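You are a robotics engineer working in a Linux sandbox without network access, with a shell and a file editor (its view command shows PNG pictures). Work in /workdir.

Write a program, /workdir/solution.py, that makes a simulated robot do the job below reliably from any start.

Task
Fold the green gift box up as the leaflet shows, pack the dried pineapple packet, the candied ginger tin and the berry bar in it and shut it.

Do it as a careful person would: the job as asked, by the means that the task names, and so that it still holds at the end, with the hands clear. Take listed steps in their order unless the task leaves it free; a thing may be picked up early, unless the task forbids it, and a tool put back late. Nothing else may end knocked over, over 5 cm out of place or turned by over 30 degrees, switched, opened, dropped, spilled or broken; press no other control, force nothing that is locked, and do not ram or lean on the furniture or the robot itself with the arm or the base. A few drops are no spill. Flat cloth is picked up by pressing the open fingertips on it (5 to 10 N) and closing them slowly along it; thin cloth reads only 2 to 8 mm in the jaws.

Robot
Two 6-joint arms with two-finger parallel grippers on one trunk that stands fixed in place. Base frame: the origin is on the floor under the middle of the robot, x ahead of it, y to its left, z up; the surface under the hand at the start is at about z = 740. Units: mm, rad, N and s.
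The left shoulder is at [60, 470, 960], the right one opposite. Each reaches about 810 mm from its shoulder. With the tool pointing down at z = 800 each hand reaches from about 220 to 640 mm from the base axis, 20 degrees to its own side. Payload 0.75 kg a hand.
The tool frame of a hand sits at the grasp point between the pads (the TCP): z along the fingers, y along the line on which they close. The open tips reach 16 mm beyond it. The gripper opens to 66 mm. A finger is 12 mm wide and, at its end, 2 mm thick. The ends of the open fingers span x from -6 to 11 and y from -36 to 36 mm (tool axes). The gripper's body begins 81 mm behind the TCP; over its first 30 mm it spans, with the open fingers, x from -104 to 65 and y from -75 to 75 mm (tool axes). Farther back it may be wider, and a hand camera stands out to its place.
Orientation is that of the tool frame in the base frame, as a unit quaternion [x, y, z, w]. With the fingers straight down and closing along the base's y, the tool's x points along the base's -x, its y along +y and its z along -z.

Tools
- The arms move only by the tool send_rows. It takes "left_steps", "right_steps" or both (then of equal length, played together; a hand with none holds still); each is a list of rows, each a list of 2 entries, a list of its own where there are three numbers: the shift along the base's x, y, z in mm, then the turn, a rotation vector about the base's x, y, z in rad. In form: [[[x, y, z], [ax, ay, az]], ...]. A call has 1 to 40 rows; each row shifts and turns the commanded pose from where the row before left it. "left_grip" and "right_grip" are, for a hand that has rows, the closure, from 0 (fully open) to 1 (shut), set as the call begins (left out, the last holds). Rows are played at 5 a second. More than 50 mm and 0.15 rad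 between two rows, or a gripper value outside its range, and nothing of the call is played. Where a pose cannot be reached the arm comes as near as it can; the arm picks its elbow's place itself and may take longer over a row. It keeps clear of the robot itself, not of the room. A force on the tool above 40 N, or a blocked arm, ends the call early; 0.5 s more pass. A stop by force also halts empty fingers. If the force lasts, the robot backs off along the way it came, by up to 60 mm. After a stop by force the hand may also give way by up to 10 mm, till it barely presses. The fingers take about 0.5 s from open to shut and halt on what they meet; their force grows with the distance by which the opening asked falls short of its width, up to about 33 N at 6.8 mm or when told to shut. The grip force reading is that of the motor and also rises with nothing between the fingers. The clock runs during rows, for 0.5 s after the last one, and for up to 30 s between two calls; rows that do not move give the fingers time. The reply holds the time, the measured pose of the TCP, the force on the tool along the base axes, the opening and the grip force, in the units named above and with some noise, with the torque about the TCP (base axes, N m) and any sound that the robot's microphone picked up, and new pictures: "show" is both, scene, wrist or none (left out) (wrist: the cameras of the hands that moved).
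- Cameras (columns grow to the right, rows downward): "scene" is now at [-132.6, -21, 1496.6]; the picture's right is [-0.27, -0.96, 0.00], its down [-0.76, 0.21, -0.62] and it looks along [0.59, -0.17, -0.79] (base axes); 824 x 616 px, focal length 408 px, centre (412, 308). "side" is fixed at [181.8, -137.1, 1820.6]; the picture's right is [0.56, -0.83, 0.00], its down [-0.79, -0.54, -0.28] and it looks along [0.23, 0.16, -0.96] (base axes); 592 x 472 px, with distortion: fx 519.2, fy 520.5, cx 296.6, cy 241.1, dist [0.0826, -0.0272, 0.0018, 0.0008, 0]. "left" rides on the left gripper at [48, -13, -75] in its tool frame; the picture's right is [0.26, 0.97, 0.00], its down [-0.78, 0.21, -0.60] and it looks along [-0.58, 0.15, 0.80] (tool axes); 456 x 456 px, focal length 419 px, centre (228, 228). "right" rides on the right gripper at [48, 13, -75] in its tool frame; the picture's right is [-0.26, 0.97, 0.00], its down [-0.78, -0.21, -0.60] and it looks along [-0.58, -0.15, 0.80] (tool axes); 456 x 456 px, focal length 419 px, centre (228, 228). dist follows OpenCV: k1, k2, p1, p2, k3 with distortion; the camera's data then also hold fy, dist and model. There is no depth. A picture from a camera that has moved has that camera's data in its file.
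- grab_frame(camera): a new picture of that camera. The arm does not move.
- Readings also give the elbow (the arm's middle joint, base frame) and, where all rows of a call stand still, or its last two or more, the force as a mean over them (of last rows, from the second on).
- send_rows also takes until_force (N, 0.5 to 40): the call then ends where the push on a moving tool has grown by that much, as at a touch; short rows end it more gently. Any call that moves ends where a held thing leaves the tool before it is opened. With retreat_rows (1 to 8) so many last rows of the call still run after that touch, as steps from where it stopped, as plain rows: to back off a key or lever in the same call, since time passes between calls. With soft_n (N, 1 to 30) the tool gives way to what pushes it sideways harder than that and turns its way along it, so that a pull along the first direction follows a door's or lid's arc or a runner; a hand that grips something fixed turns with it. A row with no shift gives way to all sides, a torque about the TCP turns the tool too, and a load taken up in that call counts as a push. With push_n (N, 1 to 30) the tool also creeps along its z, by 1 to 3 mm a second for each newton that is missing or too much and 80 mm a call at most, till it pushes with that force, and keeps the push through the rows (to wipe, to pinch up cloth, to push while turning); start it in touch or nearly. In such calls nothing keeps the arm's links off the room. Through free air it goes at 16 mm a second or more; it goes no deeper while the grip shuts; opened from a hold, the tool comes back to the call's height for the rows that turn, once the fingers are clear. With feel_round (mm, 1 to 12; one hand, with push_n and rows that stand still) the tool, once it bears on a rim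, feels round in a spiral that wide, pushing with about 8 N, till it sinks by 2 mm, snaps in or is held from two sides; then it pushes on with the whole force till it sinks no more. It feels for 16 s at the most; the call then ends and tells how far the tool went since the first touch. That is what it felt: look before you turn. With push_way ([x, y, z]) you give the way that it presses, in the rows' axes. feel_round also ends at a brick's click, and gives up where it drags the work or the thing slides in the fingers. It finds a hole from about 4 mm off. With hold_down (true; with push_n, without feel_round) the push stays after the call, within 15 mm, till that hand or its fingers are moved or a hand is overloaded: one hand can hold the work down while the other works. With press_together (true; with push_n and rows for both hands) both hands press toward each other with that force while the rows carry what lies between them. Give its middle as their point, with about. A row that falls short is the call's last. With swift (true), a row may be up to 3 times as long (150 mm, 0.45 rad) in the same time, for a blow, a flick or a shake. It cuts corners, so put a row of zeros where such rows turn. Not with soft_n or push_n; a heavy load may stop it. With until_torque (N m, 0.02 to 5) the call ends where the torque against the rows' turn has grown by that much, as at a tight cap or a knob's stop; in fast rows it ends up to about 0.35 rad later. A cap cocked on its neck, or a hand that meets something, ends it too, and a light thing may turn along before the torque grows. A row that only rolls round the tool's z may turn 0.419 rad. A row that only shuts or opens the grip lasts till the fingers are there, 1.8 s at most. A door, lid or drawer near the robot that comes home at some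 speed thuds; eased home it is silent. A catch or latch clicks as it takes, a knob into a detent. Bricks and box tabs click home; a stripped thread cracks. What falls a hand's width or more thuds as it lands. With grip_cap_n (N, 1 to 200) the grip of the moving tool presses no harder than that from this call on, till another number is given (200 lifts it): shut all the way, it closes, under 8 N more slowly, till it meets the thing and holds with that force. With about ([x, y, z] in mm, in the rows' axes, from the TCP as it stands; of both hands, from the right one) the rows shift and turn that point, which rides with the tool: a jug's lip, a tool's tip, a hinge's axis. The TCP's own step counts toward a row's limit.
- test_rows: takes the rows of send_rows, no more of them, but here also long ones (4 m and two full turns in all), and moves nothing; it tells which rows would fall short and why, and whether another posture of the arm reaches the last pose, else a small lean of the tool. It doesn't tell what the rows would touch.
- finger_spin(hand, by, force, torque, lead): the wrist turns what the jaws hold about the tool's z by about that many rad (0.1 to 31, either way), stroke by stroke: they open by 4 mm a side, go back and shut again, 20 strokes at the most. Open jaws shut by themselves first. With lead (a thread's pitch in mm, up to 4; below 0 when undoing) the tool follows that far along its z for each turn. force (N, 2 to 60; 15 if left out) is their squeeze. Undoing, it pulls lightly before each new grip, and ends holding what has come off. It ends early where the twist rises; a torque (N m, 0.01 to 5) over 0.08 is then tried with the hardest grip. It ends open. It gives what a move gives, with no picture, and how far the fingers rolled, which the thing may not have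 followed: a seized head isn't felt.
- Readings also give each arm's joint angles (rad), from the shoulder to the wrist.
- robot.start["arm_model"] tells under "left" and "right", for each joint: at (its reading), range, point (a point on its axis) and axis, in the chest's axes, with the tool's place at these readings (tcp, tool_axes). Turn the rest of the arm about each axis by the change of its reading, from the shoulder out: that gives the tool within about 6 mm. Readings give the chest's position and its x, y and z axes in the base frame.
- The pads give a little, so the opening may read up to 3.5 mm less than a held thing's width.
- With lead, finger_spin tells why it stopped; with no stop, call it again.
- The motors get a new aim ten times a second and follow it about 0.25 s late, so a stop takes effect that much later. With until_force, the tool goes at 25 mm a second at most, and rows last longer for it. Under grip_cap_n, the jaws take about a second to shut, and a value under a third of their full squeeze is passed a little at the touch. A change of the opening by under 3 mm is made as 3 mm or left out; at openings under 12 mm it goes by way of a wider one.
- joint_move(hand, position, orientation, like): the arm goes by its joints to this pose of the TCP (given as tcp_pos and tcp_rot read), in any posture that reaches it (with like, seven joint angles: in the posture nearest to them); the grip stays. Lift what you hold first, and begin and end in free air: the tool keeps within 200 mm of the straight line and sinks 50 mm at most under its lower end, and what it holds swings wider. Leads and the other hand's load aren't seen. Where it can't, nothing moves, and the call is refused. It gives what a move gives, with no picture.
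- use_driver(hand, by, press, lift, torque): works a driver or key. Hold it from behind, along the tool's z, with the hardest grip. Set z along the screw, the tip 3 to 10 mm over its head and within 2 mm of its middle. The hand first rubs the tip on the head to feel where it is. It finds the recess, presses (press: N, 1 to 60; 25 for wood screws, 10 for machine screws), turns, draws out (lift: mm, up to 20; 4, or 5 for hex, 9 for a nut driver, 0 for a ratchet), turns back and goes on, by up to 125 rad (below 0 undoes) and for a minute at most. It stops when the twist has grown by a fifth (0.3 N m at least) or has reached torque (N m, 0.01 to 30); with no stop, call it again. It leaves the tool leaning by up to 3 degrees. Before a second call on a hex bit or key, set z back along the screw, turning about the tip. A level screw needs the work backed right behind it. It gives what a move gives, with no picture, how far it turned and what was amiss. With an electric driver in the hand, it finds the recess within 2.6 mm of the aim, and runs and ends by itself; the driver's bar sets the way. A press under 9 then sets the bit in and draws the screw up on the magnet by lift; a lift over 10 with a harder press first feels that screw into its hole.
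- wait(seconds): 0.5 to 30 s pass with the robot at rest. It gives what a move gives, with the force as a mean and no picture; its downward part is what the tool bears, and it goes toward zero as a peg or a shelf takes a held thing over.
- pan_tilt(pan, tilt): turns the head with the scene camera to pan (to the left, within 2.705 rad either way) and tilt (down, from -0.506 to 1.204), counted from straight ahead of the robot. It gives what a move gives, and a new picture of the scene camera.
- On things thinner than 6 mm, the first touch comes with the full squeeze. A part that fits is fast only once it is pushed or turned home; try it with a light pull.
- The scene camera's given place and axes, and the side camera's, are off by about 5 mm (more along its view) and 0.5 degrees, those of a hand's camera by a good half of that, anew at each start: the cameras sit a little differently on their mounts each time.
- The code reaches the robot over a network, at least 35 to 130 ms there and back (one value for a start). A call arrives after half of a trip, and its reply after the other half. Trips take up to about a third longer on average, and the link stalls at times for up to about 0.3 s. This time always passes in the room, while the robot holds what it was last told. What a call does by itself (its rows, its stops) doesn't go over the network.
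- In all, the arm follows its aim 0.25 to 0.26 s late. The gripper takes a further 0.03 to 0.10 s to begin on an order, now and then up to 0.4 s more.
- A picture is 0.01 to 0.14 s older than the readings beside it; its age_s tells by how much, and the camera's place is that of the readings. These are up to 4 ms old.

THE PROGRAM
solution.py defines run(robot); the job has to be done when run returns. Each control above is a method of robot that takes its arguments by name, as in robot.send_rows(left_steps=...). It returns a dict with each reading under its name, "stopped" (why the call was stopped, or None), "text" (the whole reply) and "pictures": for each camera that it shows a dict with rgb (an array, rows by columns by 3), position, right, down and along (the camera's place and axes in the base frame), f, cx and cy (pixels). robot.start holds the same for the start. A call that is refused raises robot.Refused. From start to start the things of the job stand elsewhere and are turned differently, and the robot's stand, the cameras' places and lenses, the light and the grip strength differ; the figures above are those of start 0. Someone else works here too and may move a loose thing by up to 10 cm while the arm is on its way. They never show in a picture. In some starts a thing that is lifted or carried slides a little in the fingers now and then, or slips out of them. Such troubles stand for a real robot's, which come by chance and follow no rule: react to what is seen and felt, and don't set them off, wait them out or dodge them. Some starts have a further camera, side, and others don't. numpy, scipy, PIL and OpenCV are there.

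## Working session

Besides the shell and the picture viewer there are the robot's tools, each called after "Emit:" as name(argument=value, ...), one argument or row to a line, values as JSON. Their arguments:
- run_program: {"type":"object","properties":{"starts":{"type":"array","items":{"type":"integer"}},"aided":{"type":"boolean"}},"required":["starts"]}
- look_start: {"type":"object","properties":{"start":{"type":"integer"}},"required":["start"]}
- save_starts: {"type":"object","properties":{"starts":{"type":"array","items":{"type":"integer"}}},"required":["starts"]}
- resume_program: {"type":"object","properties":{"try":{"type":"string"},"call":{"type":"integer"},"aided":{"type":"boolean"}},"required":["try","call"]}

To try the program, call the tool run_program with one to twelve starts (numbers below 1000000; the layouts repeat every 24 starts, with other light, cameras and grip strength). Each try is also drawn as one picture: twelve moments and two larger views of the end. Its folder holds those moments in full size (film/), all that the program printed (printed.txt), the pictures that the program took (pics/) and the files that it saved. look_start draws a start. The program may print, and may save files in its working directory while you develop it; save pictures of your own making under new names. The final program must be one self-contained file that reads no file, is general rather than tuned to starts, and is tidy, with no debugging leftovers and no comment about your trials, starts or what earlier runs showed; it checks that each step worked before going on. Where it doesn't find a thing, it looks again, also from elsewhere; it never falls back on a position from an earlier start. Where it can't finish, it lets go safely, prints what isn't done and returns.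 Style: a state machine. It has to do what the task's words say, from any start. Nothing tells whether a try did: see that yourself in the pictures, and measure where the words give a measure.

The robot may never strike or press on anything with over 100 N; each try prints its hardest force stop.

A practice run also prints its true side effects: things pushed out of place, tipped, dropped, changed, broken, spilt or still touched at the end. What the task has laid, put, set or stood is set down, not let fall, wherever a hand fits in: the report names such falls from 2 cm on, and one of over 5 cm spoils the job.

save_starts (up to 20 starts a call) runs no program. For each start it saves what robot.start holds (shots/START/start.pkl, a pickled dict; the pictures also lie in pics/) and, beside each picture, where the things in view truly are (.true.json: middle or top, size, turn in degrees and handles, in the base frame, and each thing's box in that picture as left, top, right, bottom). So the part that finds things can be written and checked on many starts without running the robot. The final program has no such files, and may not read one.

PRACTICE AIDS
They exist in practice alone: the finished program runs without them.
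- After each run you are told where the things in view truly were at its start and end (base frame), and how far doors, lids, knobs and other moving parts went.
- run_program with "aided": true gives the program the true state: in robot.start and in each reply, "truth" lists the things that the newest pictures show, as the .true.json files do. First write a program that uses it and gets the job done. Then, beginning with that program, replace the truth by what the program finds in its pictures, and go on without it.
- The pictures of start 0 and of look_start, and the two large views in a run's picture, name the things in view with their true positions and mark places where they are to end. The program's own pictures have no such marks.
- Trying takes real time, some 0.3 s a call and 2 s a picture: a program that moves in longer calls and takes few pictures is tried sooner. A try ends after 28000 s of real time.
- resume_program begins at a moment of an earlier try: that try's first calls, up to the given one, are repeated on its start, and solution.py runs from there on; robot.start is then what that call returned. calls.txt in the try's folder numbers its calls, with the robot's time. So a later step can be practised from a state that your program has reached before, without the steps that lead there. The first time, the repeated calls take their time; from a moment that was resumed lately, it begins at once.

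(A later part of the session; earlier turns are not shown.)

```bash
cd /workdir; ls; wc -l src/*; cat mk.sh; cat src/20_arm.py
```

```text
__pycache__
dbg.py
det.sh
dev
dry.py
dryall.sh
drymap.py
ds.py
ed.py
ev.py
f.sh
fuzz.py
last.sh
lay.py
layouts.pkl
lib.py
log.sh
mk.sh
mont.py
mp.py
off.py
old_exp
pics
runs
shots
show.py
solution.py
src
src_old
start0
sum.py
t6.py
t7.py
t8.py
v
     7 src/00_dev.py
    79 src/10_geom.py
   325 src/20_arm.py
   279 src/30_flat.py
   162 src/32_things.py
   121 src/35_box.py
   221 src/37_fit.py
   137 src/40_plan.py
   179 src/42_look.py
   143 src/43_touch.py
   196 src/44_goods.py
   113 src/46_align.py
   269 src/47_fold.py
   112 src/48_pack.py
   108 src/49_lid.py
   191 src/50_job.py
   119 src/90_exp.py
  2761 total
#!/bin/bash
cd /workdir; cat src/[0-5]*.py src/90_exp.py - > solution.py; python3 -m py_compile solution.py

# ---------------------------------------------------------------- the arms

SHOULDER = {"left": vec(60, 470, 960), "right": vec(60, -470, 960)}
JOINT_LOW = vec(-3.05, -1.81, 0.035, -3.05, -1.83, -3.05)
JOINT_HIGH = vec(3.05, 1.221, 3.10, 3.05, 2.199, 3.05)
UPPER_ARM, FOREARM, HAND_LENGTH = vec(59.55, 0, 300), 300.0, 199.7
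JOINT_STIFFNESS = vec(65, 300, 200, 17, 100, 10) * 1000  # N mm / rad
TIP = vec(2.8, 0, 16.2)  # middle of the finger ends in the tool frame
OPEN = 66.0


def forward(hand, q, joints=False):
    """Nominal tool pose; with joints, also a point on each joint axis and the axes."""
    R0 = rz(q[0])
    R1 = R0 @ ry(q[1])
    R2 = R1 @ ry(q[2])
    R3 = R2 @ rz(q[3])
    R = R3 @ ry(q[4]) @ rz(q[5])
    shoulder = SHOULDER[hand]
    elbow = shoulder + R1 @ UPPER_ARM
    wrist = elbow + FOREARM * R2[:, 2]
    p = wrist + HAND_LENGTH * R[:, 2]
    if not joints:
        return p, R
    return (p, R, np.array([shoulder, shoulder, elbow, elbow, wrist, wrist]),
            np.array([[0, 0, 1], R0[:, 1], R0[:, 1], R2[:, 2], R3[:, 1], R[:, 2]]))


def inverse(hand, p, R):
    """Nominal joint angles with the elbow up, or None beyond the arm's reach."""
    w = p - HAND_LENGTH * R[:, 2] - SHOULDER[hand]
    upper, crank = np.linalg.norm(UPPER_ARM), np.arctan2(UPPER_ARM[0], UPPER_ARM[2])
    c = (w @ w - upper ** 2 - FOREARM ** 2) / (2 * upper * FOREARM)
    if abs(c) > 1:
        return None
    bend = np.arccos(c)
    q0 = np.arctan2(w[1], w[0])
    q1 = np.arctan2(np.hypot(w[0], w[1]), w[2]) - np.arctan2(FOREARM * np.sin(bend), upper + FOREARM * c) - crank
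    M = (rz(q0) @ ry(q1 + bend + crank)).T @ R
    return vec(q0, q1, bend + crank, np.arctan2(M[1, 2], M[0, 2]),
               np.arccos(np.clip(M[2, 2], -1, 1)), np.arctan2(M[2, 1], -M[2, 0]))


def jacobian(hand, q):
    p, _, points, axes = forward(hand, q, True)
    return np.cross(axes, p - points).T


def finger_corners(gap, side):
    """Corners of one wedge-shaped finger in the tool frame."""
    corners = [(x, y, 16.3) for x in (-2.2, 7.9) for y in (0.1, 1.75)]
    corners += [(x, y, -40) for x in (-20.7, 19.1) for y in (5.2, 26.8)]
    return (np.array(corners) + (0, gap / 2, 0)) * (1, side, 1)


def block_surface(low, high, step=10.0):
    """Points all over the faces of a block."""
    axes = [np.linspace(a, b, 2 + int((b - a) / step)) for a, b in zip(low, high)]
    grid = np.stack(np.meshgrid(*axes), -1).reshape(-1, 3)
    return grid[((grid == low) | (grid == high)).any(1)]


# The hand as blocks in the tool frame: rail, motor, long bracket, camera. A finger is a wedge.
HAND_BLOCKS = np.array([[(-35, -75, -111), (25, 75, -81)], [(-28, -32, -215), (28, 32, -111)],
                        [(-104, -23, -128), (-35, 23, -81)], [(25, -30, -111), (65, 30, -78)]], float)
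HAND_SURFACE = np.vstack([block_surface(*block) for block in HAND_BLOCKS])
FINGER_SURFACE = np.vstack([finger_corners(0, 1)[:4] * (1 - t) + finger_corners(0, 1)[4:] * t
                            for t in np.linspace(0, 1.7, 18)])
FINGER_FACES = np.unique(ConvexHull(FINGER_SURFACE).equations.round(3), axis=0)
FOREARM_RADIUS = 33.0


def at_tip(tip, R):
    """The tool pose that has the finger ends at this point."""
    return tip - R @ TIP, R


def tip_drop(R, gap):
    """How far the lowest corner of the fingers lies under the middle of their ends."""
    corners = np.vstack([finger_corners(gap, side)[:4] for side in (1, -1)]) - TIP
    return -(corners @ R[2]).min()


def picture_pose(picture):
    axes = np.column_stack([picture["right"], picture["down"], picture["along"]])
    return np.array(picture["position"], float), Rotation.from_matrix(axes).as_matrix()


class Arm:
    """One arm: its calibration, its latest reading and the slack of its joints."""

    # joint zeros (rad), base shift (mm), base tilt (rad), camera shift (mm), camera turn (rad)
    ERROR_SIZE = np.r_[vec(2, 1, 1, 4, 1.5, 2) * DEG, 9, 9, 1.5, 0.4 * DEG, 0.4 * DEG, 3, 3, 3, [0.8 * DEG] * 3]

    def __init__(self, name, start):
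        self.name = name
        self.side = 1 if name == "left" else -1
        self.error = np.zeros(17)
        self.read(start)
        p, R = forward(name, self.q)
        c, C = picture_pose(start["pictures"][name])
        self.camera_at, self.camera_axes = R.T @ (c - p), R.T @ C
        self.command = self.q.copy()   # joint angles of the commanded pose
        self.goal = self.q.copy()      # where that command is meant to bring the joints
        self.load = np.zeros(3)        # the force with which the fingertips are meant to push there
        self.strained = self.q.copy()  # the goal plus the give of the joints under that force
        self.way = np.ones(6)          # the way each joint last turned
        self.trim = np.zeros(6)
        self.carried = None            # points on what the jaws hold, in the tool frame

    def read(self, reply):
        p = np.array(reply[self.name + "_tcp_pos"], float)
        q = inverse(self.name, p, Rotation.from_quat(reply[self.name + "_tcp_rot"]).as_matrix())
        if q is None:
            flip = np.where([1, 0, 0, 1, 0, 1], -self.side, 1)
            q = np.array(reply[self.name + "_joint angles"])[[0, 1, 3, 4, 5, 6]] * flip
        self.q = q
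        self.gap = reply[self.name + "_finger_gap"]
        self.force = np.array(reply[self.name + "_ft_force"], float)

    def pose(self, q=None, error=None):
        """True pose of the tool at the given joint readings."""
        e = self.error if error is None else error
        p, R = forward(self.name, (self.q if q is None else q) + e[:6])
        tilt = rot((e[9], e[10], 0))
        return SHOULDER[self.name] + tilt @ (p - SHOULDER[self.name]) + e[6:9], tilt @ R

    def tip(self, q=None):
        p, R = self.pose(q)
        return p + R @ TIP

    def camera_in_tool(self, error=None):
        e = self.error if error is None else error
        return self.camera_at + e[11:14], self.camera_axes @ rot(e[14:17])

    def camera(self, picture, error=None):
        """True pose of the hand camera when it took the picture."""
        c, C = picture_pose(picture)
        R = C @ self.camera_axes.T
        q = inverse(self.name, c - R @ self.camera_at, R)
        p, R = self.pose(q, error)
        at, axes = self.camera_in_tool(error)
        return p + R @ at, R @ axes

    def solve(self, p, R, margin=0.045):
        """Joint readings at which the tool truly has this pose, or None."""
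        e = self.error
        tilt = rot((e[9], e[10], 0))
        q = inverse(self.name, SHOULDER[self.name] + tilt.T @ (p - e[6:9] - SHOULDER[self.name]), tilt.T @ R)
        if q is None:
            return None
        q = q - e[:6]
        upper = JOINT_HIGH - margin * vec(1, 0.2, 1, 1, 1, 1)
        if np.any(q < JOINT_LOW + margin) or np.any(q > upper) or q[2] < 0.5 or q[4] < 0.2:
            return None
        return q

    def forearm(self, q):
        _, _, points, _ = forward(self.name, q, True)
        return points[2] + self.error[6:9], points[4] + self.error[6:9]

    def surface(self, q=None, gap=None):
        """Points on the hand and forearm at q, or else at the goal."""
        q = self.goal if q is None else q
        p, R = self.pose(q)
        finger = FINGER_SURFACE + (0, (self.gap if gap is None else gap) / 2, 0)
        elbow, wrist = self.forearm(q)
        across = tool_frame(wrist - elbow, (0.1, 0.1, 1))
        ring = FOREARM_RADIUS * np.array([across @ rz(a)[:, 0] for a in np.arange(12) * np.pi / 6])
        return np.vstack([np.vstack([HAND_SURFACE, finger, finger * (1, -1, 1)]) @ R.T + p]
                         + [elbow + (wrist - elbow) * t + ring for t in np.linspace(0, 1.1, 18)])

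    def clearance(self, q, gap, points):
        """How far the hand with the forearm, and how far the fingers, stay from the points; exact up to 60 mm."""
        p, R = self.pose(q)
        local = (points - p) @ R
        local = np.vstack([local[(abs(local - (-20, 0, -100)) < (145, 135, 175)).all(1)], (0, 0, 77)])
        body = np.maximum(np.maximum(HAND_BLOCKS[:, None, 0] - local, local - HAND_BLOCKS[:, None, 1]), 0)
        elbow, wrist = self.forearm(q)
        high = np.vstack([points[points[:, 2] > min(elbow[2], wrist[2]) - FOREARM_RADIUS - 60], (0, 0, 0)])
        along = np.clip((high - elbow) @ (wrist - elbow) / FOREARM ** 2, 0, 1)
        forearm = np.linalg.norm(high - elbow - np.outer(along, wrist - elbow), axis=1).min() - FOREARM_RADIUS
        local[:, 1] = abs(local[:, 1]) - gap / 2
        return (min(np.sqrt((body ** 2).sum(2).min()), forearm),
                (local @ FINGER_FACES[:, :3].T + FINGER_FACES[:, 3]).max(1).min())

    def headroom(self, q):
        """How far the hand's body stays from the table and from the robot's own platform."""
        p, R = self.pose(q)
        body = HAND_SURFACE @ R.T + p
        nominal = np.vstack([body, p + R @ TIP]) - self.error[6:9]
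        beside = np.maximum(nominal[:, 0] - 165, nominal[:, 2] - 842) - 22 * np.r_[HAND_SURFACE[:, 0] < -60, 0]
        return min(body[:, 2].min() - TABLE, beside.min())

    def pushing(self, q, force):
        """Joint goal with which the fingertips, held at q, push with this force."""
        _, R, points, axes = forward(self.name, q, True)
        return q + np.cross(axes, points[4] + R @ (TIP + (0, 0, HAND_LENGTH)) - points) @ force / JOINT_STIFFNESS

    def slack(self, q):
        """Middle and half width of the band of commands that leave the joints at q."""
        _, R, points, axes = forward(self.name, q, True)
        masses = ((0.8, 0.3 * points[1] + 0.7 * points[2]), (0.73, 0.4 * points[2] + 0.6 * points[4]),
                  (0.77, points[4] + 108 * R[:, 2] - 17 * R[:, 0]))
        shoulder, elbow = (abs(sum(m * np.cross(at - points[j], (0, 0, -0.00981)) @ axes[j]
                                   for m, at in masses[j - 1:])) for j in (1, 2))
        return (vec(0, -0.145 * shoulder, -0.14 * elbow, 0, 0, 0) * DEG,
                vec(0.08, 0.103 * shoulder, 0.11 * elbow, 0.14, 0.16, 0.12) * DEG)

    def aim(self, q, load=(0, 0, 0)):
        """The command that takes the joints from the last goal on to q, pushing with the load."""
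        self.load = np.array(load, float)
        strained = self.pushing(q, self.load)
        moving = abs(strained - self.strained) > 0.02 * DEG
        self.way = np.where(moving, np.sign(strained - self.strained), self.way)
        self.goal, self.strained = q, np.where(moving, strained, self.strained)
        middle, half = self.slack(q)
        return strained + middle + self.trim + self.way * half

    def forget(self):
        """After a stop the command is the measured pose, as near as the last reading tells it."""
        self.command, self.goal, self.strained = self.q.copy(), self.q.copy(), self.q.copy()
        self.load = np.zeros(3)


class Mover:
    """Moves both arms along true poses and keeps their readings."""

    def __init__(self, robot):
        self.robot = robot
        self.arms = {name: Arm(name, robot.start) for name in HANDS}
        self.reply = robot.start
        self.clicks = 0

    def note(self, reply):
        self.reply = reply
        self.clicks += "click" in reply["text"]
        for arm in self.arms.values():
            arm.read(reply)
        return reply

    def synchronise(self, name):
        """Give the arm an absolute command that keeps it where it is, so that rows start from a known one."""
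        arm = self.arms[name]
        arm.forget()
        command = arm.aim(arm.q.copy())
        p, R = forward(name, command)
        try:
            self.note(self.robot.joint_move(hand=name, position=p.tolist(),
                                            orientation=Rotation.from_matrix(R).as_quat().tolist()))
            arm.command = command
        except self.robot.Refused:
            pass

    def line(self, name, poses, step=25.0, turn=0.1):
        """Joint goals along straight lines through the poses."""
        arm = self.arms[name]
        p0, R0 = arm.pose(arm.goal)
        goals = []
        for p, R in poses:
            w = rotvec(R @ R0.T)
            n = int(np.ceil(max(np.linalg.norm(p - p0) / step, np.linalg.norm(w) / turn, 1e-6)))
            goals += [arm.solve(p0 + (p - p0) * t, rot(w * t) @ R0) for t in np.arange(1, n + 1) / n]
            p0, R0 = p, R
        if any(q is None for q in goals) or abs(np.diff([arm.goal] + goals, axis=0)).max() > 1:
            raise Failed(f"the {name} arm cannot follow a way to {np.round(poses[-1][0])}")
        return goals

    def play(self, goals, gaps=None, rest=1, loads=None, **options):
        """Run lists of joint goals, one per hand, side by side; loads lists the push at each goal."""
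        count = max(len(g) for g in goals.values())
        commands = {}
        for name, own in goals.items():
            arm = self.arms[name]
            pushes = (loads or {}).get(name, [arm.load] * len(own))
            commands[name] = [arm.command] + [arm.aim(q, push) for q, push in zip(own, pushes)]
            commands[name] += [commands[name][-1]] * (count - len(own))
        self.send(commands, gaps, rest, **options)

    def send(self, commands, gaps=None, rest=1, pace=48.0, **options):
        """Turn lists of joint commands into rows no longer than pace, and send them."""
        rows = {name: [] for name in commands}
        poses = {name: [forward(name, q) for q in own] for name, own in commands.items()}
        for k in range(1, len(next(iter(poses.values())))):
            moves = {name: (own[k][0] - own[k - 1][0], rotvec(own[k][1] @ own[k - 1][1].T))
                     for name, own in poses.items()}
            n = 1 + int(max(max(np.linalg.norm(d) / pace, np.linalg.norm(w) / 0.145) for d, w in moves.values()))
            for name, (d, w) in moves.items():
                rows[name] += [[(d / n).tolist(), (w / n).tolist()]] * n
        for name in rows:
            rows[name] += [[[0, 0, 0], [0, 0, 0]]] * rest
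            self.arms[name].command = commands[name][-1]
        for first in range(0, len(next(iter(rows.values()))), 40):
            call = {name + "_steps": own[first:first + 40] for name, own in rows.items()}
            for name, gap in (gaps or {}).items():
                call[name + "_grip"] = float(np.clip(1 - gap / OPEN, 0, 1))
            try:
                reply = self.note(self.robot.send_rows(**call, **options))
                reason = reply["stopped"] or "out of reach" * ("out of reach" in reply["text"])
            except self.robot.Refused as refusal:
                reason = f"refused, {refusal}"
            if reason:
                for name in HANDS:
                    self.synchronise(name)
                raise Stopped(f"a move fell short: {reason}")

    def go(self, name, *poses, gap=None, step=25.0, turn=0.1, **options):
        self.play({name: self.line(name, poses, step, turn)}, None if gap is None else {name: gap}, **options)

    def grip(self, name, gap, rest=4, **options):
        self.send({name: [self.arms[name].command]}, {name: gap}, rest, **options)

    def settle(self, name, tolerance=1.0):
        """In free air, trim the command until the fingertips truly are at the goal. A stretched arm is left be."""
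        arm = self.arms[name]
        for allowed in tolerance * vec(1, 1.3, 1.7) + np.interp(arm.goal[2], (0.6, 0.9), (2, 0)):
            if np.linalg.norm(arm.tip() - arm.tip(arm.goal)) < allowed:
                break
            miss = arm.goal - arm.q
            miss[abs(miss) * np.maximum(np.linalg.norm(jacobian(name, arm.q), axis=0), 60) < 0.3] = 0
            way = np.where(miss == 0, arm.way, np.sign(miss))
            arm.trim += miss * np.where(way == arm.way, 0.9, 0.5)
            arm.way = way
            self.send({name: [arm.command, arm.aim(arm.goal)]}, rest=2)
```

```bash
cd /workdir; cat src/47_fold.py src/49_lid.py
```

```text
# ---------------------------------------------------------------- folding the tray

WING = "right wing"
WING_PINCH = (114, 138, (-1, 0), 23, 1)


class Folder(Aligner):
    """The steps that turn the flat blank into an open tray."""

    def hold_lid(self, shapes, hands):
        self.hold_down(LEFT, [(-45, 150), (-55, 125), (-60, 80)], 14, shapes, hands)

    def scoop_wing(self, push=8.0, gap=30):
        """Lift the lid's wing off the table: one finger presses against its edge and takes it up by friction."""
        box, R = self.box.bent({WING: 0}), self.box.tool(0, 86, 90)
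        inward = box.way(-1, 0)
        beside = R[:, 1] * np.sign(R[:, 1] @ inward) * gap / 2
        edge = box.point(119.2, 160, 0, WING)
        tip = np.r_[(edge + beside)[:2], TABLE + tip_drop(R, gap)]
        start = tip - 5 * inward
        self.hold_lid([self.box], self.swept(RIGHT, [(start, R), (start + box.way(-40, 0, 45), R)], gap))
        self.reach(RIGHT, start + 22 * UP, R, gap)
        self.slide(RIGHT, start + 3 * UP)
        self.settle(RIGHT, 1.5)
        self.stroke(RIGHT, [(start, R, -UP * force) for force in (0, 2, 4)])
        tip[2] = self.arms[RIGHT].tip()[2]
        self.stroke(RIGHT, [(tip, R, inward * push * t - (4 + 3 * t) * UP) for t in np.linspace(0, 1, 5)], rest=2)
        steps = [(tip, R, inward * push - force * UP) for force in (5, 3, 1.5)]
        for angle in range(0, 58, 3):
            shape = box.bent({WING: angle})
            load = inward * np.interp(angle, (21, 57), (push, 3)) + min(angle / 15, 1) * shape.way(0, 0, 1, WING)
            steps.append((shape.point(119.2, 160, 0, WING) + tip - edge, R, load))
        self.stroke(RIGHT, steps)
        self.stroke(RIGHT, unloaded([(steps[-1][0] + 5 * UP, R), (steps[-1][0] + 22 * UP - 15 * inward, R)]))
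        self.lift_off(LEFT)
        self.box = box.bent({WING: 30})

    def sweep(self, panel, x, y, R, face, upto, hold, gap=0):
        """Fold a flap that already stands off the table, pushing its free edge (x, y) with the side of the fingers.

        At the angle face the flap lies along that side; from there on the fingertips push behind it."""
        def pose(angle, off=0.0):
            flap = self.box.bent({panel: max(angle, face)})
            edge = self.box.bent({panel: angle}).point(x, y, 0, panel)
            tip = edge - flap.way(*(12 * vec(*PANELS[panel][2])), 2.5 + off, panel)
            return np.r_[tip[:2], max(tip[2], TABLE + 3.5 + tip_drop(R, gap))], R

        def push(angle):
            return np.interp(angle, (upto - 20, upto), (2, 4)) * self.box.bent({panel: max(angle, face - 30)}).way(0, 0, 1, panel)

        first = self.box.angles[panel]
        angles = np.linspace(first, upto, 2 + int(abs(upto - first) / 9))
        hold(self.box.bending({panel: upto}), self.swept(RIGHT, [pose(angle) for angle in angles], gap))
        self.reach(RIGHT, *pose(first, 7), gap)
        self.stroke(RIGHT, [(*pose(first), ZERO)] + [(*pose(angle), push(angle)) for angle in angles])
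        self.dwell()
        self.stroke(RIGHT, unloaded([pose(angle, 3) for angle in np.linspace(upto, upto / 2, 7)[1:]] + [pose(upto / 2, 14)]))
        self.lift_off(LEFT)
        self.box = self.box.bent({panel: 0.57 * upto})

    def raise_wing(self):
        self.sweep(WING, 119.2, 160, self.box.tool(0, 60, 90), 84, 112, self.hold_lid)

    def crease_front(self):
        """Hold the front wall down and lift all the rest by the wing, so that the wall stands off the table afterwards."""
        start = self.box.bent({"front": 0}, "front")
        up = start.bending({"front": 56, "lid": -39}, step=4)
        self.hold_down(LEFT, [(-25, -66), (-50, -66), (-50, -74)], 15, up,
                       self.swept(RIGHT, [shape.pinch(WING, *WING_PINCH) for shape in up], 10))
        self.take(RIGHT, self.box.pinch(WING, *WING_PINCH), 36)
        self.follow(RIGHT, WING, WING_PINCH, up, 1.5 * UP)
        self.dwell(3)
        self.lift_off(LEFT, 12)
        self.slide(LEFT, self.now(LEFT)[0] + start.way(-20, -50, 50))
        self.follow(RIGHT, WING, WING_PINCH, up[-1].bending({"front": 0, "lid": 0, "back": 21}, step=4))
        self.leave(RIGHT, 40)
        self.box = self.box.bent({"front": 30, "back": 0})

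    def raise_back(self):
        """Fold the back wall in by the wing; the lid bends back and stays level, out of the way.

        The jaws can start the lid's crease only through a nearly flat wing, so they turn it flat on the way."""
        keys = (35, -4, 50), (70, -8, 15), (100, -50, 15), (122, -97, 35), (157, -146, 50)
        up = self.box.bending(*[{"back": back, "lid": lid, WING: wing} for back, lid, wing in keys
                                if back > self.box.angles["back"] and lid < self.box.angles["lid"]])
        down = up[-1].bending({"back": 110, "lid": -103}, {"back": 92, "lid": -86, WING: 108}, step=9)
        self.hold_down(LEFT, [(-25, -10), (-50, -20), (-65, -25)], 14, up,
                       self.swept(RIGHT, [shape.pinch(WING, *WING_PINCH) for shape in up], 10))
        self.take(RIGHT, self.box.pinch(WING, *WING_PINCH), 36)
        self.stroke(RIGHT, [(*shape.pinch(WING, *WING_PINCH), np.interp(shape.angles["back"], (0, 150), (1, 3))
                             * shape.way(0, 0, 1, "back")) for shape in up[1:]])
        self.dwell(12)
        self.follow(RIGHT, WING, WING_PINCH, down)
        self.leave(RIGHT, 40)
        self.lift_off(LEFT)
        self.box = self.box.bent({"back": 73, "lid": -78, WING: 58})

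    def raise_front(self):
        """Fold the front wall in with both open fingers, the hand leaning toward the robot as far as there is room."""
        arm, behind = self.arms[RIGHT], self.box.point(0, -101, -12, "front")
        for elevation in (72, 76, 80, 88):
            q = arm.solve(*at_tip(behind, self.box.tool(-90, elevation)))
            if q is not None and arm.headroom(q) > 12:
                break
        self.sweep("front", 0, -101, self.box.tool(-90, elevation), 162 - elevation, 155, lambda shapes, hands:
                   self.hold_down(LEFT, [(-55, 24), (-75, 24), (-110, 20), (-160, 20)], 13, shapes, hands), 62)

    def shift_by_front(self):
        """Slide the box by its front wall to where both hands can work on its sides."""
        shapes = self.box.sliding(self.stage("walls"))
        pinch = self.best_pinch(RIGHT, "front", [(x, -101, (a, 1), 16, flip) for x in (35, 55) for a in (0, -0.25)
                                                 for flip in (1, -1)], shapes)
        self.take(RIGHT, self.box.pinch("front", *pinch), 28)
        self.follow(RIGHT, "front", pinch, shapes)
        self.settle(RIGHT)
        self.leave(RIGHT)

    def fold_ear(self, name, wall):
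        """Pinch an ear from above and twist it round its crease, well past square."""
        panel, g, end = f"{name} {wall} ear", SIGN[name], 1 if wall == "back" else -1
        upright = self.box.bent({wall: 90})
        inward = upright.bending({panel: 152})
        back = inward[-1].bending({panel: 94}, step=9)
        pinch = self.best_pinch(name, panel, [(118 * g, 90 * end, (-a * g, -end), 12, flip)
                                              for a in (0.17, 0.05, 0.3) for flip in (1, -1)], [self.box] + inward + back)
        self.hold_down(OTHER[name], [(-160 * g, 0), (-115 * g, 0)], 10, [self.box],
                       self.swept(name, [shape.pinch(panel, *pinch) for shape in inward], 24))
        self.take(name, self.box.pinch(panel, *pinch), 28)
        angle = self.box.angles[wall]
        self.follow(name, panel, pinch, inward, -UP)
        self.dwell()
        self.follow(name, panel, pinch, back, -UP)
        self.leave(name)
        self.lift_off(OTHER[name])
        self.box = self.box.bent({wall: angle, panel: 90})

    def crease_side(self, name):
        """Roll the box over on its side wall, so that the wall stands off the table afterwards."""
        g, outer = SIGN[name], name + " outer"
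        up = self.box.bent({outer: 0}, outer).bending({outer: 50}, step=6)
        down = up[::-1] + up[0].bending({"front": 93}, step=2)
        pinch = self.best_pinch(name, "front", [(x * g, -101, (a * g, 1), 20, flip) for x in (35, 50) for a in (0.27, 0.1)
                                                for flip in (1, -1)], up + down)
        self.take(name, self.box.pinch("front", *pinch), 32)
        self.follow(name, "front", pinch, up, -2 * UP)
        self.dwell(3)
        self.follow(name, "front", pinch, down, -2 * UP)
        self.leave(name)
        self.box = self.box.bent({outer: 24})

    def astride(self, name, x, z, lean, gap):
        """Pose of jaws across a side wall, the inner finger's end at (x, z), the hand leaning outward."""
        g = SIGN[name]
        R = rot(self.box.way(1, 0) * np.interp(lean, (7, 25), (20, 4)) * DEG) @ self.box.tool(90 - 90 * g, 90 - lean, 90 * g)
        return self.box.point(g * x, 0, z) + R[:, 1] * np.sign(R[:, 1] @ self.box.way(g, 0)) * gap / 2, R

    def roll_wall(self, name):
        """Push a side wall up and roll its inner wall over the ears, ending astride of both."""
        g, outer, top, inner = SIGN[name], name + " outer", name + " top", name + " inner"
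        first, rolled = self.box.angles[outer], self.box.angles[top] + self.box.angles[inner] > 45
        gap = 44 if rolled else 32

        def behind(angle, off=0):
            """A flat wall is pushed by the inner finger at its far end; a rolled one by the outer finger, lower down."""
            if rolled:
                lean = np.interp(angle, (50, 90), (45, 25))
                x, z = vec(87.5 + off, 0) + rz(angle * DEG)[:2, 0] * 38 + gap * vec(-np.cos(lean * DEG), np.sin(lean * DEG))
                return self.astride(name, x, z, lean, gap)
            z = max(10, 104 * np.sin(angle * DEG) - np.interp(angle, (20, 90), (18, 27)))
            return self.astride(name, 85.2 + 104 * np.cos(angle * DEG) + off, z, np.interp(angle, (20, 90), (32, 25)), 0)

        self.reach(name, *behind(first, 32 if rolled else 17), gap * rolled)
        self.stroke(name, unloaded([behind(first, 8)])
                    + [(*behind(angle), self.box.way(-1.5 * g, 0)) for angle in np.linspace(first, 90, 10)])
        if not rolled:
            steps = []
            for shape in self.box.bent({outer: 90, top: 0, inner: 0}).bending({top: 45, inner: 45}, step=8)[1:]:
                x, _, z = self.box.local(shape.point(g * 162, 0, -1, inner))
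                steps.append((*self.astride(name, abs(x), z, 25, gap), 3 * shape.way(0, 0, 1, inner)))
            self.stroke(name, steps, gap)
        self.stroke(name, [(*self.astride(name, 91 - gap - 3 * t, 52 - 24 * t, 25 - 18 * t, gap), -3 * UP)
                           for t in np.linspace(0, 1, 6)])
        self.box = self.box.bent({outer: 90, top: 100, inner: 36})

    def squeeze_wall(self, name, lean):
        """Narrow the jaws on a rolled wall by steps, the outer finger staying where it is. The tabs snap along the floor."""
        for gap, z, own_lean in ((33, 24, 3), (25, 22, 0), (18, 20, lean), (12, 20, lean), (8, 21, lean), (8, 22, 0)):
            for _ in range(3):
                with contextlib.suppress(Stopped):
                    self.stroke(name, [(*self.astride(name, 86.5 - gap, z, own_lean, gap), -2 * UP)], gap, rest=2)
                    break

    def lock_wall(self, name, clicks):
        """Wipe the inner wall down between the jaws, harder each time, until its tabs add to the clicks heard so far."""
        for squeeze, push in ((12, 15), (17, 20), (22, 25)):
            self.grip(name, 0, rest=6, grip_cap_n=squeeze)
            self.stroke(name, [(*self.astride(name, 79.5, z, 0, 7), -push * share * UP)
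                               for z, share in ((22, 0.4), (21, 0.85), (18, 1), (15, 1), (13, 1))], rest=3)
            self.stroke(name, unloaded([(self.arms[name].tip(), self.now(name)[1])]))
            if self.clicks > clicks:
                return
            self.grip(name, 13, grip_cap_n=200)
            self.stroke(name, unloaded([self.astride(name, 74.5, z, 0, 13) for z in (18, 25)]))

    def fold_side(self, name):
        """Fold a side wall over its ears until it hangs inside; the other hand steadies the box."""
        other, g, clicks = OTHER[name], SIGN[name], self.clicks
        first, ear = self.box.angles[other + " outer"] < 60, other + " back ear"

        def lean_back(*angles):
            self.follow(other, ear, pinch, [self.box.bent({"back": angle, ear: 90}) for angle in angles], -4 * UP)

        if first:
            pinch = self.best_pinch(other, ear, [(-108 * g, 96, (slant * g, -1), 16, -g) for slant in (-0.15, 0, 0.12, 0.25, 0.35)],
                                    [self.box.bent({"back": angle}) for angle in (self.box.angles["back"], 91)])
            self.take(other, self.box.pinch(ear, *pinch), 28)
            lean_back(81, 86, 86)
            self.roll_wall(name)
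            lean_back(90.5, 90.5)
        else:
            self.hold_wall(other, 20, 0)
            self.roll_wall(name)
            self.leave(other, 50)
            self.park(other)
        self.squeeze_wall(name, 0 if first else -6)
        self.lock_wall(name, clicks)
        self.leave(name, 55, 24 if self.clicks > clicks else OPEN)
        if first:
            self.leave(other, 50)
        self.box = self.box.bent({name + " top": 88, name + " inner": 92})

    def press_side(self, name):
        """Press on a folded side wall until its tabs click into the floor."""
        g = SIGN[name]
        R = rot(self.box.way(1, 0) * 10 * DEG) @ self.box.tool(90 - 90 * g, 90, 0)
        tip = self.box.point(g * 82, 0, 51.5)
        self.reach(name, tip + 15 * UP, R, 0)
        self.confirm_box()
        self.settle(name)
        self.stroke(name, [(tip, R, -UP * force) for force in (0, 4, 8, 12, 14)], rest=3)
        self.lift_off(name)

    def on_wall(self, box, name, lean, y):
        g = SIGN[name]
        return box.point(g * 82.6, y, 31), rot(box.way(1, 0) * lean * DEG) @ box.tool(90 - 90 * g, 90, 90 * g)

    def hold_wall(self, name, lean, y):
        """Pinch a finished side wall from above, the hand leaning toward the robot."""
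        pose = self.on_wall(self.box, name, lean, y)
        self.take(name, pose, 38, 6.5)
        self.stroke(name, [(*pose, -4 * UP)])

    def shift_by_wall(self, stage):
        """Slide the finished tray by a side wall to the place for a stage."""
        shapes = self.box.sliding(self.stage(stage))
        lid = self.box.surface(("lid", "tuck", "left wing", "right wing"))
        for part in (shapes, shapes[:1 + len(shapes) // 2], shapes[:4]):
            for name, pinch in itertools.product((RIGHT, LEFT), ((15, -5), (0, -5), (30, -5), (-15, -5), (45, -18), (55, -28))):
                poses = [self.on_wall(shape, name, *pinch) for shape in part]
                goals = self.joints(name, [backed(poses[0], 38)] + poses + [backed(poses[-1], 45)])
                if goals and min(min(self.arms[name].clearance(q, 24, lid)) for q in goals[:2]) > 4:
                    self.hold_wall(name, *pinch)
                    self.stroke(name, unloaded(poses))
                    self.box = part[-1]
                    self.settle(name)
                    return self.leave(name, 45)
        raise Failed("the box is out of reach")


# ---------------------------------------------------------------- the lid

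class Closer(Filler):
    """Folds the lid's flaps and shuts the box."""

    def raise_lid(self):
        """Swing the lid, which hangs out backward, upright with a finger behind it."""
        def behind(shape, off=0, x=60, force=0):
            angle = shape.angles["lid"]
            R = shape.tool(np.interp(angle, (-80, 0), (0, -5)), np.interp(angle, (-80, 0), (22, 28)))
            tip = shape.point(x, 170, -np.interp(angle, (-80, -40, 0), (19, 17, 8)) - off, "lid")
            return tip, R, force * shape.way(0, 0, 1, "lid")

        up = self.box.bending({"lid": 15}, step=8)
        down = up[-1].bending({"lid": -15}, step=8)
        self.hold_wall(LEFT, 45, 8)
        self.reach(RIGHT, *behind(up[0], 6, 100)[:2], 0)
        self.stroke(RIGHT, [behind(up[0], 6, 80), behind(up[0], 6)] + [behind(shape, force=1.5) for shape in up], rest=4)
        self.stroke(RIGHT, [behind(shape) for shape in down] + [behind(down[-1], 5, x) for x in (80, 105)])
        self.box = self.box.bent({"lid": -11})
        self.leave(LEFT, 45)

    def bend_flap(self, name, panel, pinches, there, back):
        """Pinch a flap of the lid, take it through the keys there, let its crease set, and come back through the others."""
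        there = self.box.bending(*there)
        back = there[-1].bending(*back)
        holder = self.swept(OTHER[name], [self.on_wall(self.box, OTHER[name], 45, 8)], 8)
        pinch = self.best_pinch(name, panel, pinches, there + back, holder)
        self.hold_wall(OTHER[name], 45, 8)
        self.take(name, self.box.pinch(panel, *pinch), 30, gap=28)
        self.follow(name, panel, pinch, there)
        self.dwell(4)
        self.follow(name, panel, pinch, back)
        self.leave(name, 36)
        self.leave(OTHER[name], 45)

    def fold_wing(self, name):
        g, wing = SIGN[name], name + " wing"
        pinches = [(107.5 * g, 170, (-g * np.cos(pitch * DEG), -np.sin(pitch * DEG)), 0, flip)
                   for pitch in (60, 70, 75, 80, 85, 90) for flip in (1, -1)]
        self.bend_flap(name, wing, pinches, [{"lid": 6}, {wing: 158}], [{wing: 92}])
        self.box = self.box.bent({"lid": -11, wing: 86})

    def fold_tuck(self):
        """Crease the tuck. Where it leans away from the robot, the jaws stand it upright as they shut on it."""
        lid, tuck = self.box.angles["lid"], self.box.angles["tuck"]
        lean = max(0, -lid - tuck)
        self.box = self.box.bent({"lid": lid - 0.35 * lean, "tuck": tuck + 1.35 * lean})
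        pinches = [(-42, 245, (slant, -1), 18, flip) for slant in (0.2, 0.3, 0.4, 0.5) for flip in (1, -1)]
        self.bend_flap(LEFT, "tuck", pinches, [{"lid": -10, "tuck": 30}, {"lid": -72, "tuck": 125}],
                       [{"lid": -45, "tuck": 85}, {"lid": -15, "tuck": 70}])

    def hold_rim(self, force=15, gap=6):
        """Press on the outer edge of the right wall, where the hand is clear of the closing lid."""
        R = self.box.tool(0, 45, 90)
        tip, load = self.box.point(85.5, 5, 51) + R[:, 2] * gap / 2, force * self.box.way(-0.36, 0, -1)
        self.reach(RIGHT, *backed((tip, R), 22), gap)
        self.confirm_box()
        self.slide(RIGHT, backed((tip, R), 6)[0])
        self.settle(RIGHT)
        self.stroke(RIGHT, [(tip, R, load * share) for share in (0, 0.3, 0.6, 1)], rest=2)

    def shut_lid(self, gap=38):
        """Bring the lid down with the tuck between the open fingers: one bends the tuck in, the other pushes the lid."""
        def finger_at(point, side, elevation):
            R = rot(self.box.way(1, 0) * (90 - elevation) * DEG) @ self.box.tool(180, 78, 192)
            return point - side * R[:, 1] * np.sign(R[:, 1] @ self.box.way(0, -1)) * gap / 2, R

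        def on_tuck(shape, off=0):
            lid, tuck = shape.angles["lid"], shape.angles["tuck"]
            elevation = min(180 - lid - np.arcsin(26 * np.sin(tuck * DEG) / gap) / DEG, np.interp(lid, (-10, 40), (70, 90)))
            load = (np.interp(lid, (10, 50, 70), (0, 1.5, 2.5)) * shape.way(0, 0, 1, "lid")
                    + np.interp(tuck, (80, 115), (0, 1.5)) * shape.way(0, 0, 1, "tuck"))
            return *finger_at(shape.point(0, 226.7, -1 - off, "tuck"), 1, elevation), load

        def on_lid(lid):
            y, elevation, force = (np.interp(lid, (75, 77, 81, 94), values)
                                   for values in ((161, 165, 177, 177), (72, 77, 85, 88), (2.5, 2.5, 3, 7)))
            shape = self.box.bent({"lid": lid})
            return *finger_at(shape.point(0, y, -1, "lid"), -1, elevation), force * shape.way(0, 0, 1, "lid")

        lid, tuck = self.box.angles["lid"], self.box.angles["tuck"]
        over = self.box.bending({"lid": max(lid, 25)}, {"lid": max(lid, 45), "tuck": tuck + 10}, {"lid": 50, "tuck": 95}, step=5)
        inside = [self.box.bent({"lid": lid, "tuck": tuck}) for lid, tuck in
                  ((52, 106), (54, 117), (57, 117), (61, 117), (66, 117), (70, 115))]
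        self.hold_rim()
        self.reach(LEFT, *on_tuck(self.box, 16)[:2], gap)
        self.stroke(LEFT, unloaded([on_tuck(self.box, 8)[:2]]))
        self.settle(LEFT)
        self.stroke(LEFT, [on_tuck(self.box, 3)] + [on_tuck(shape) for shape in over])
        self.track(LEFT, [on_tuck(shape) for shape in inside] + [on_lid(lid) for lid in (73, 75, 77, 79, 81, 85)])
        self.stroke(LEFT, [on_lid(lid) for lid in (88, 91, 94)], rest=4)
        self.box = self.box.bent({"lid": 91, "tuck": 88})
        self.lift_off(LEFT, 50)
        self.leave(RIGHT, 30, 14)

    def press_lid(self):
        """Push home a lid whose flaps are inside already."""
        R = self.box.tool(180, 78, 192)
        steps = [(shape.point(0, 180, -1, "lid"), R, 4 * shape.way(0, 0, 1, "lid"))
                 for shape in self.box.bending({"lid": 95}, step=4)]
        self.reach(LEFT, steps[0][0] + 25 * UP, R, 0)
        self.confirm_box()
        self.stroke(LEFT, steps, rest=4, until_force=20)
        self.box = self.box.bent({"lid": 91, "tuck": 88})
        self.lift_off(LEFT, 50)
```

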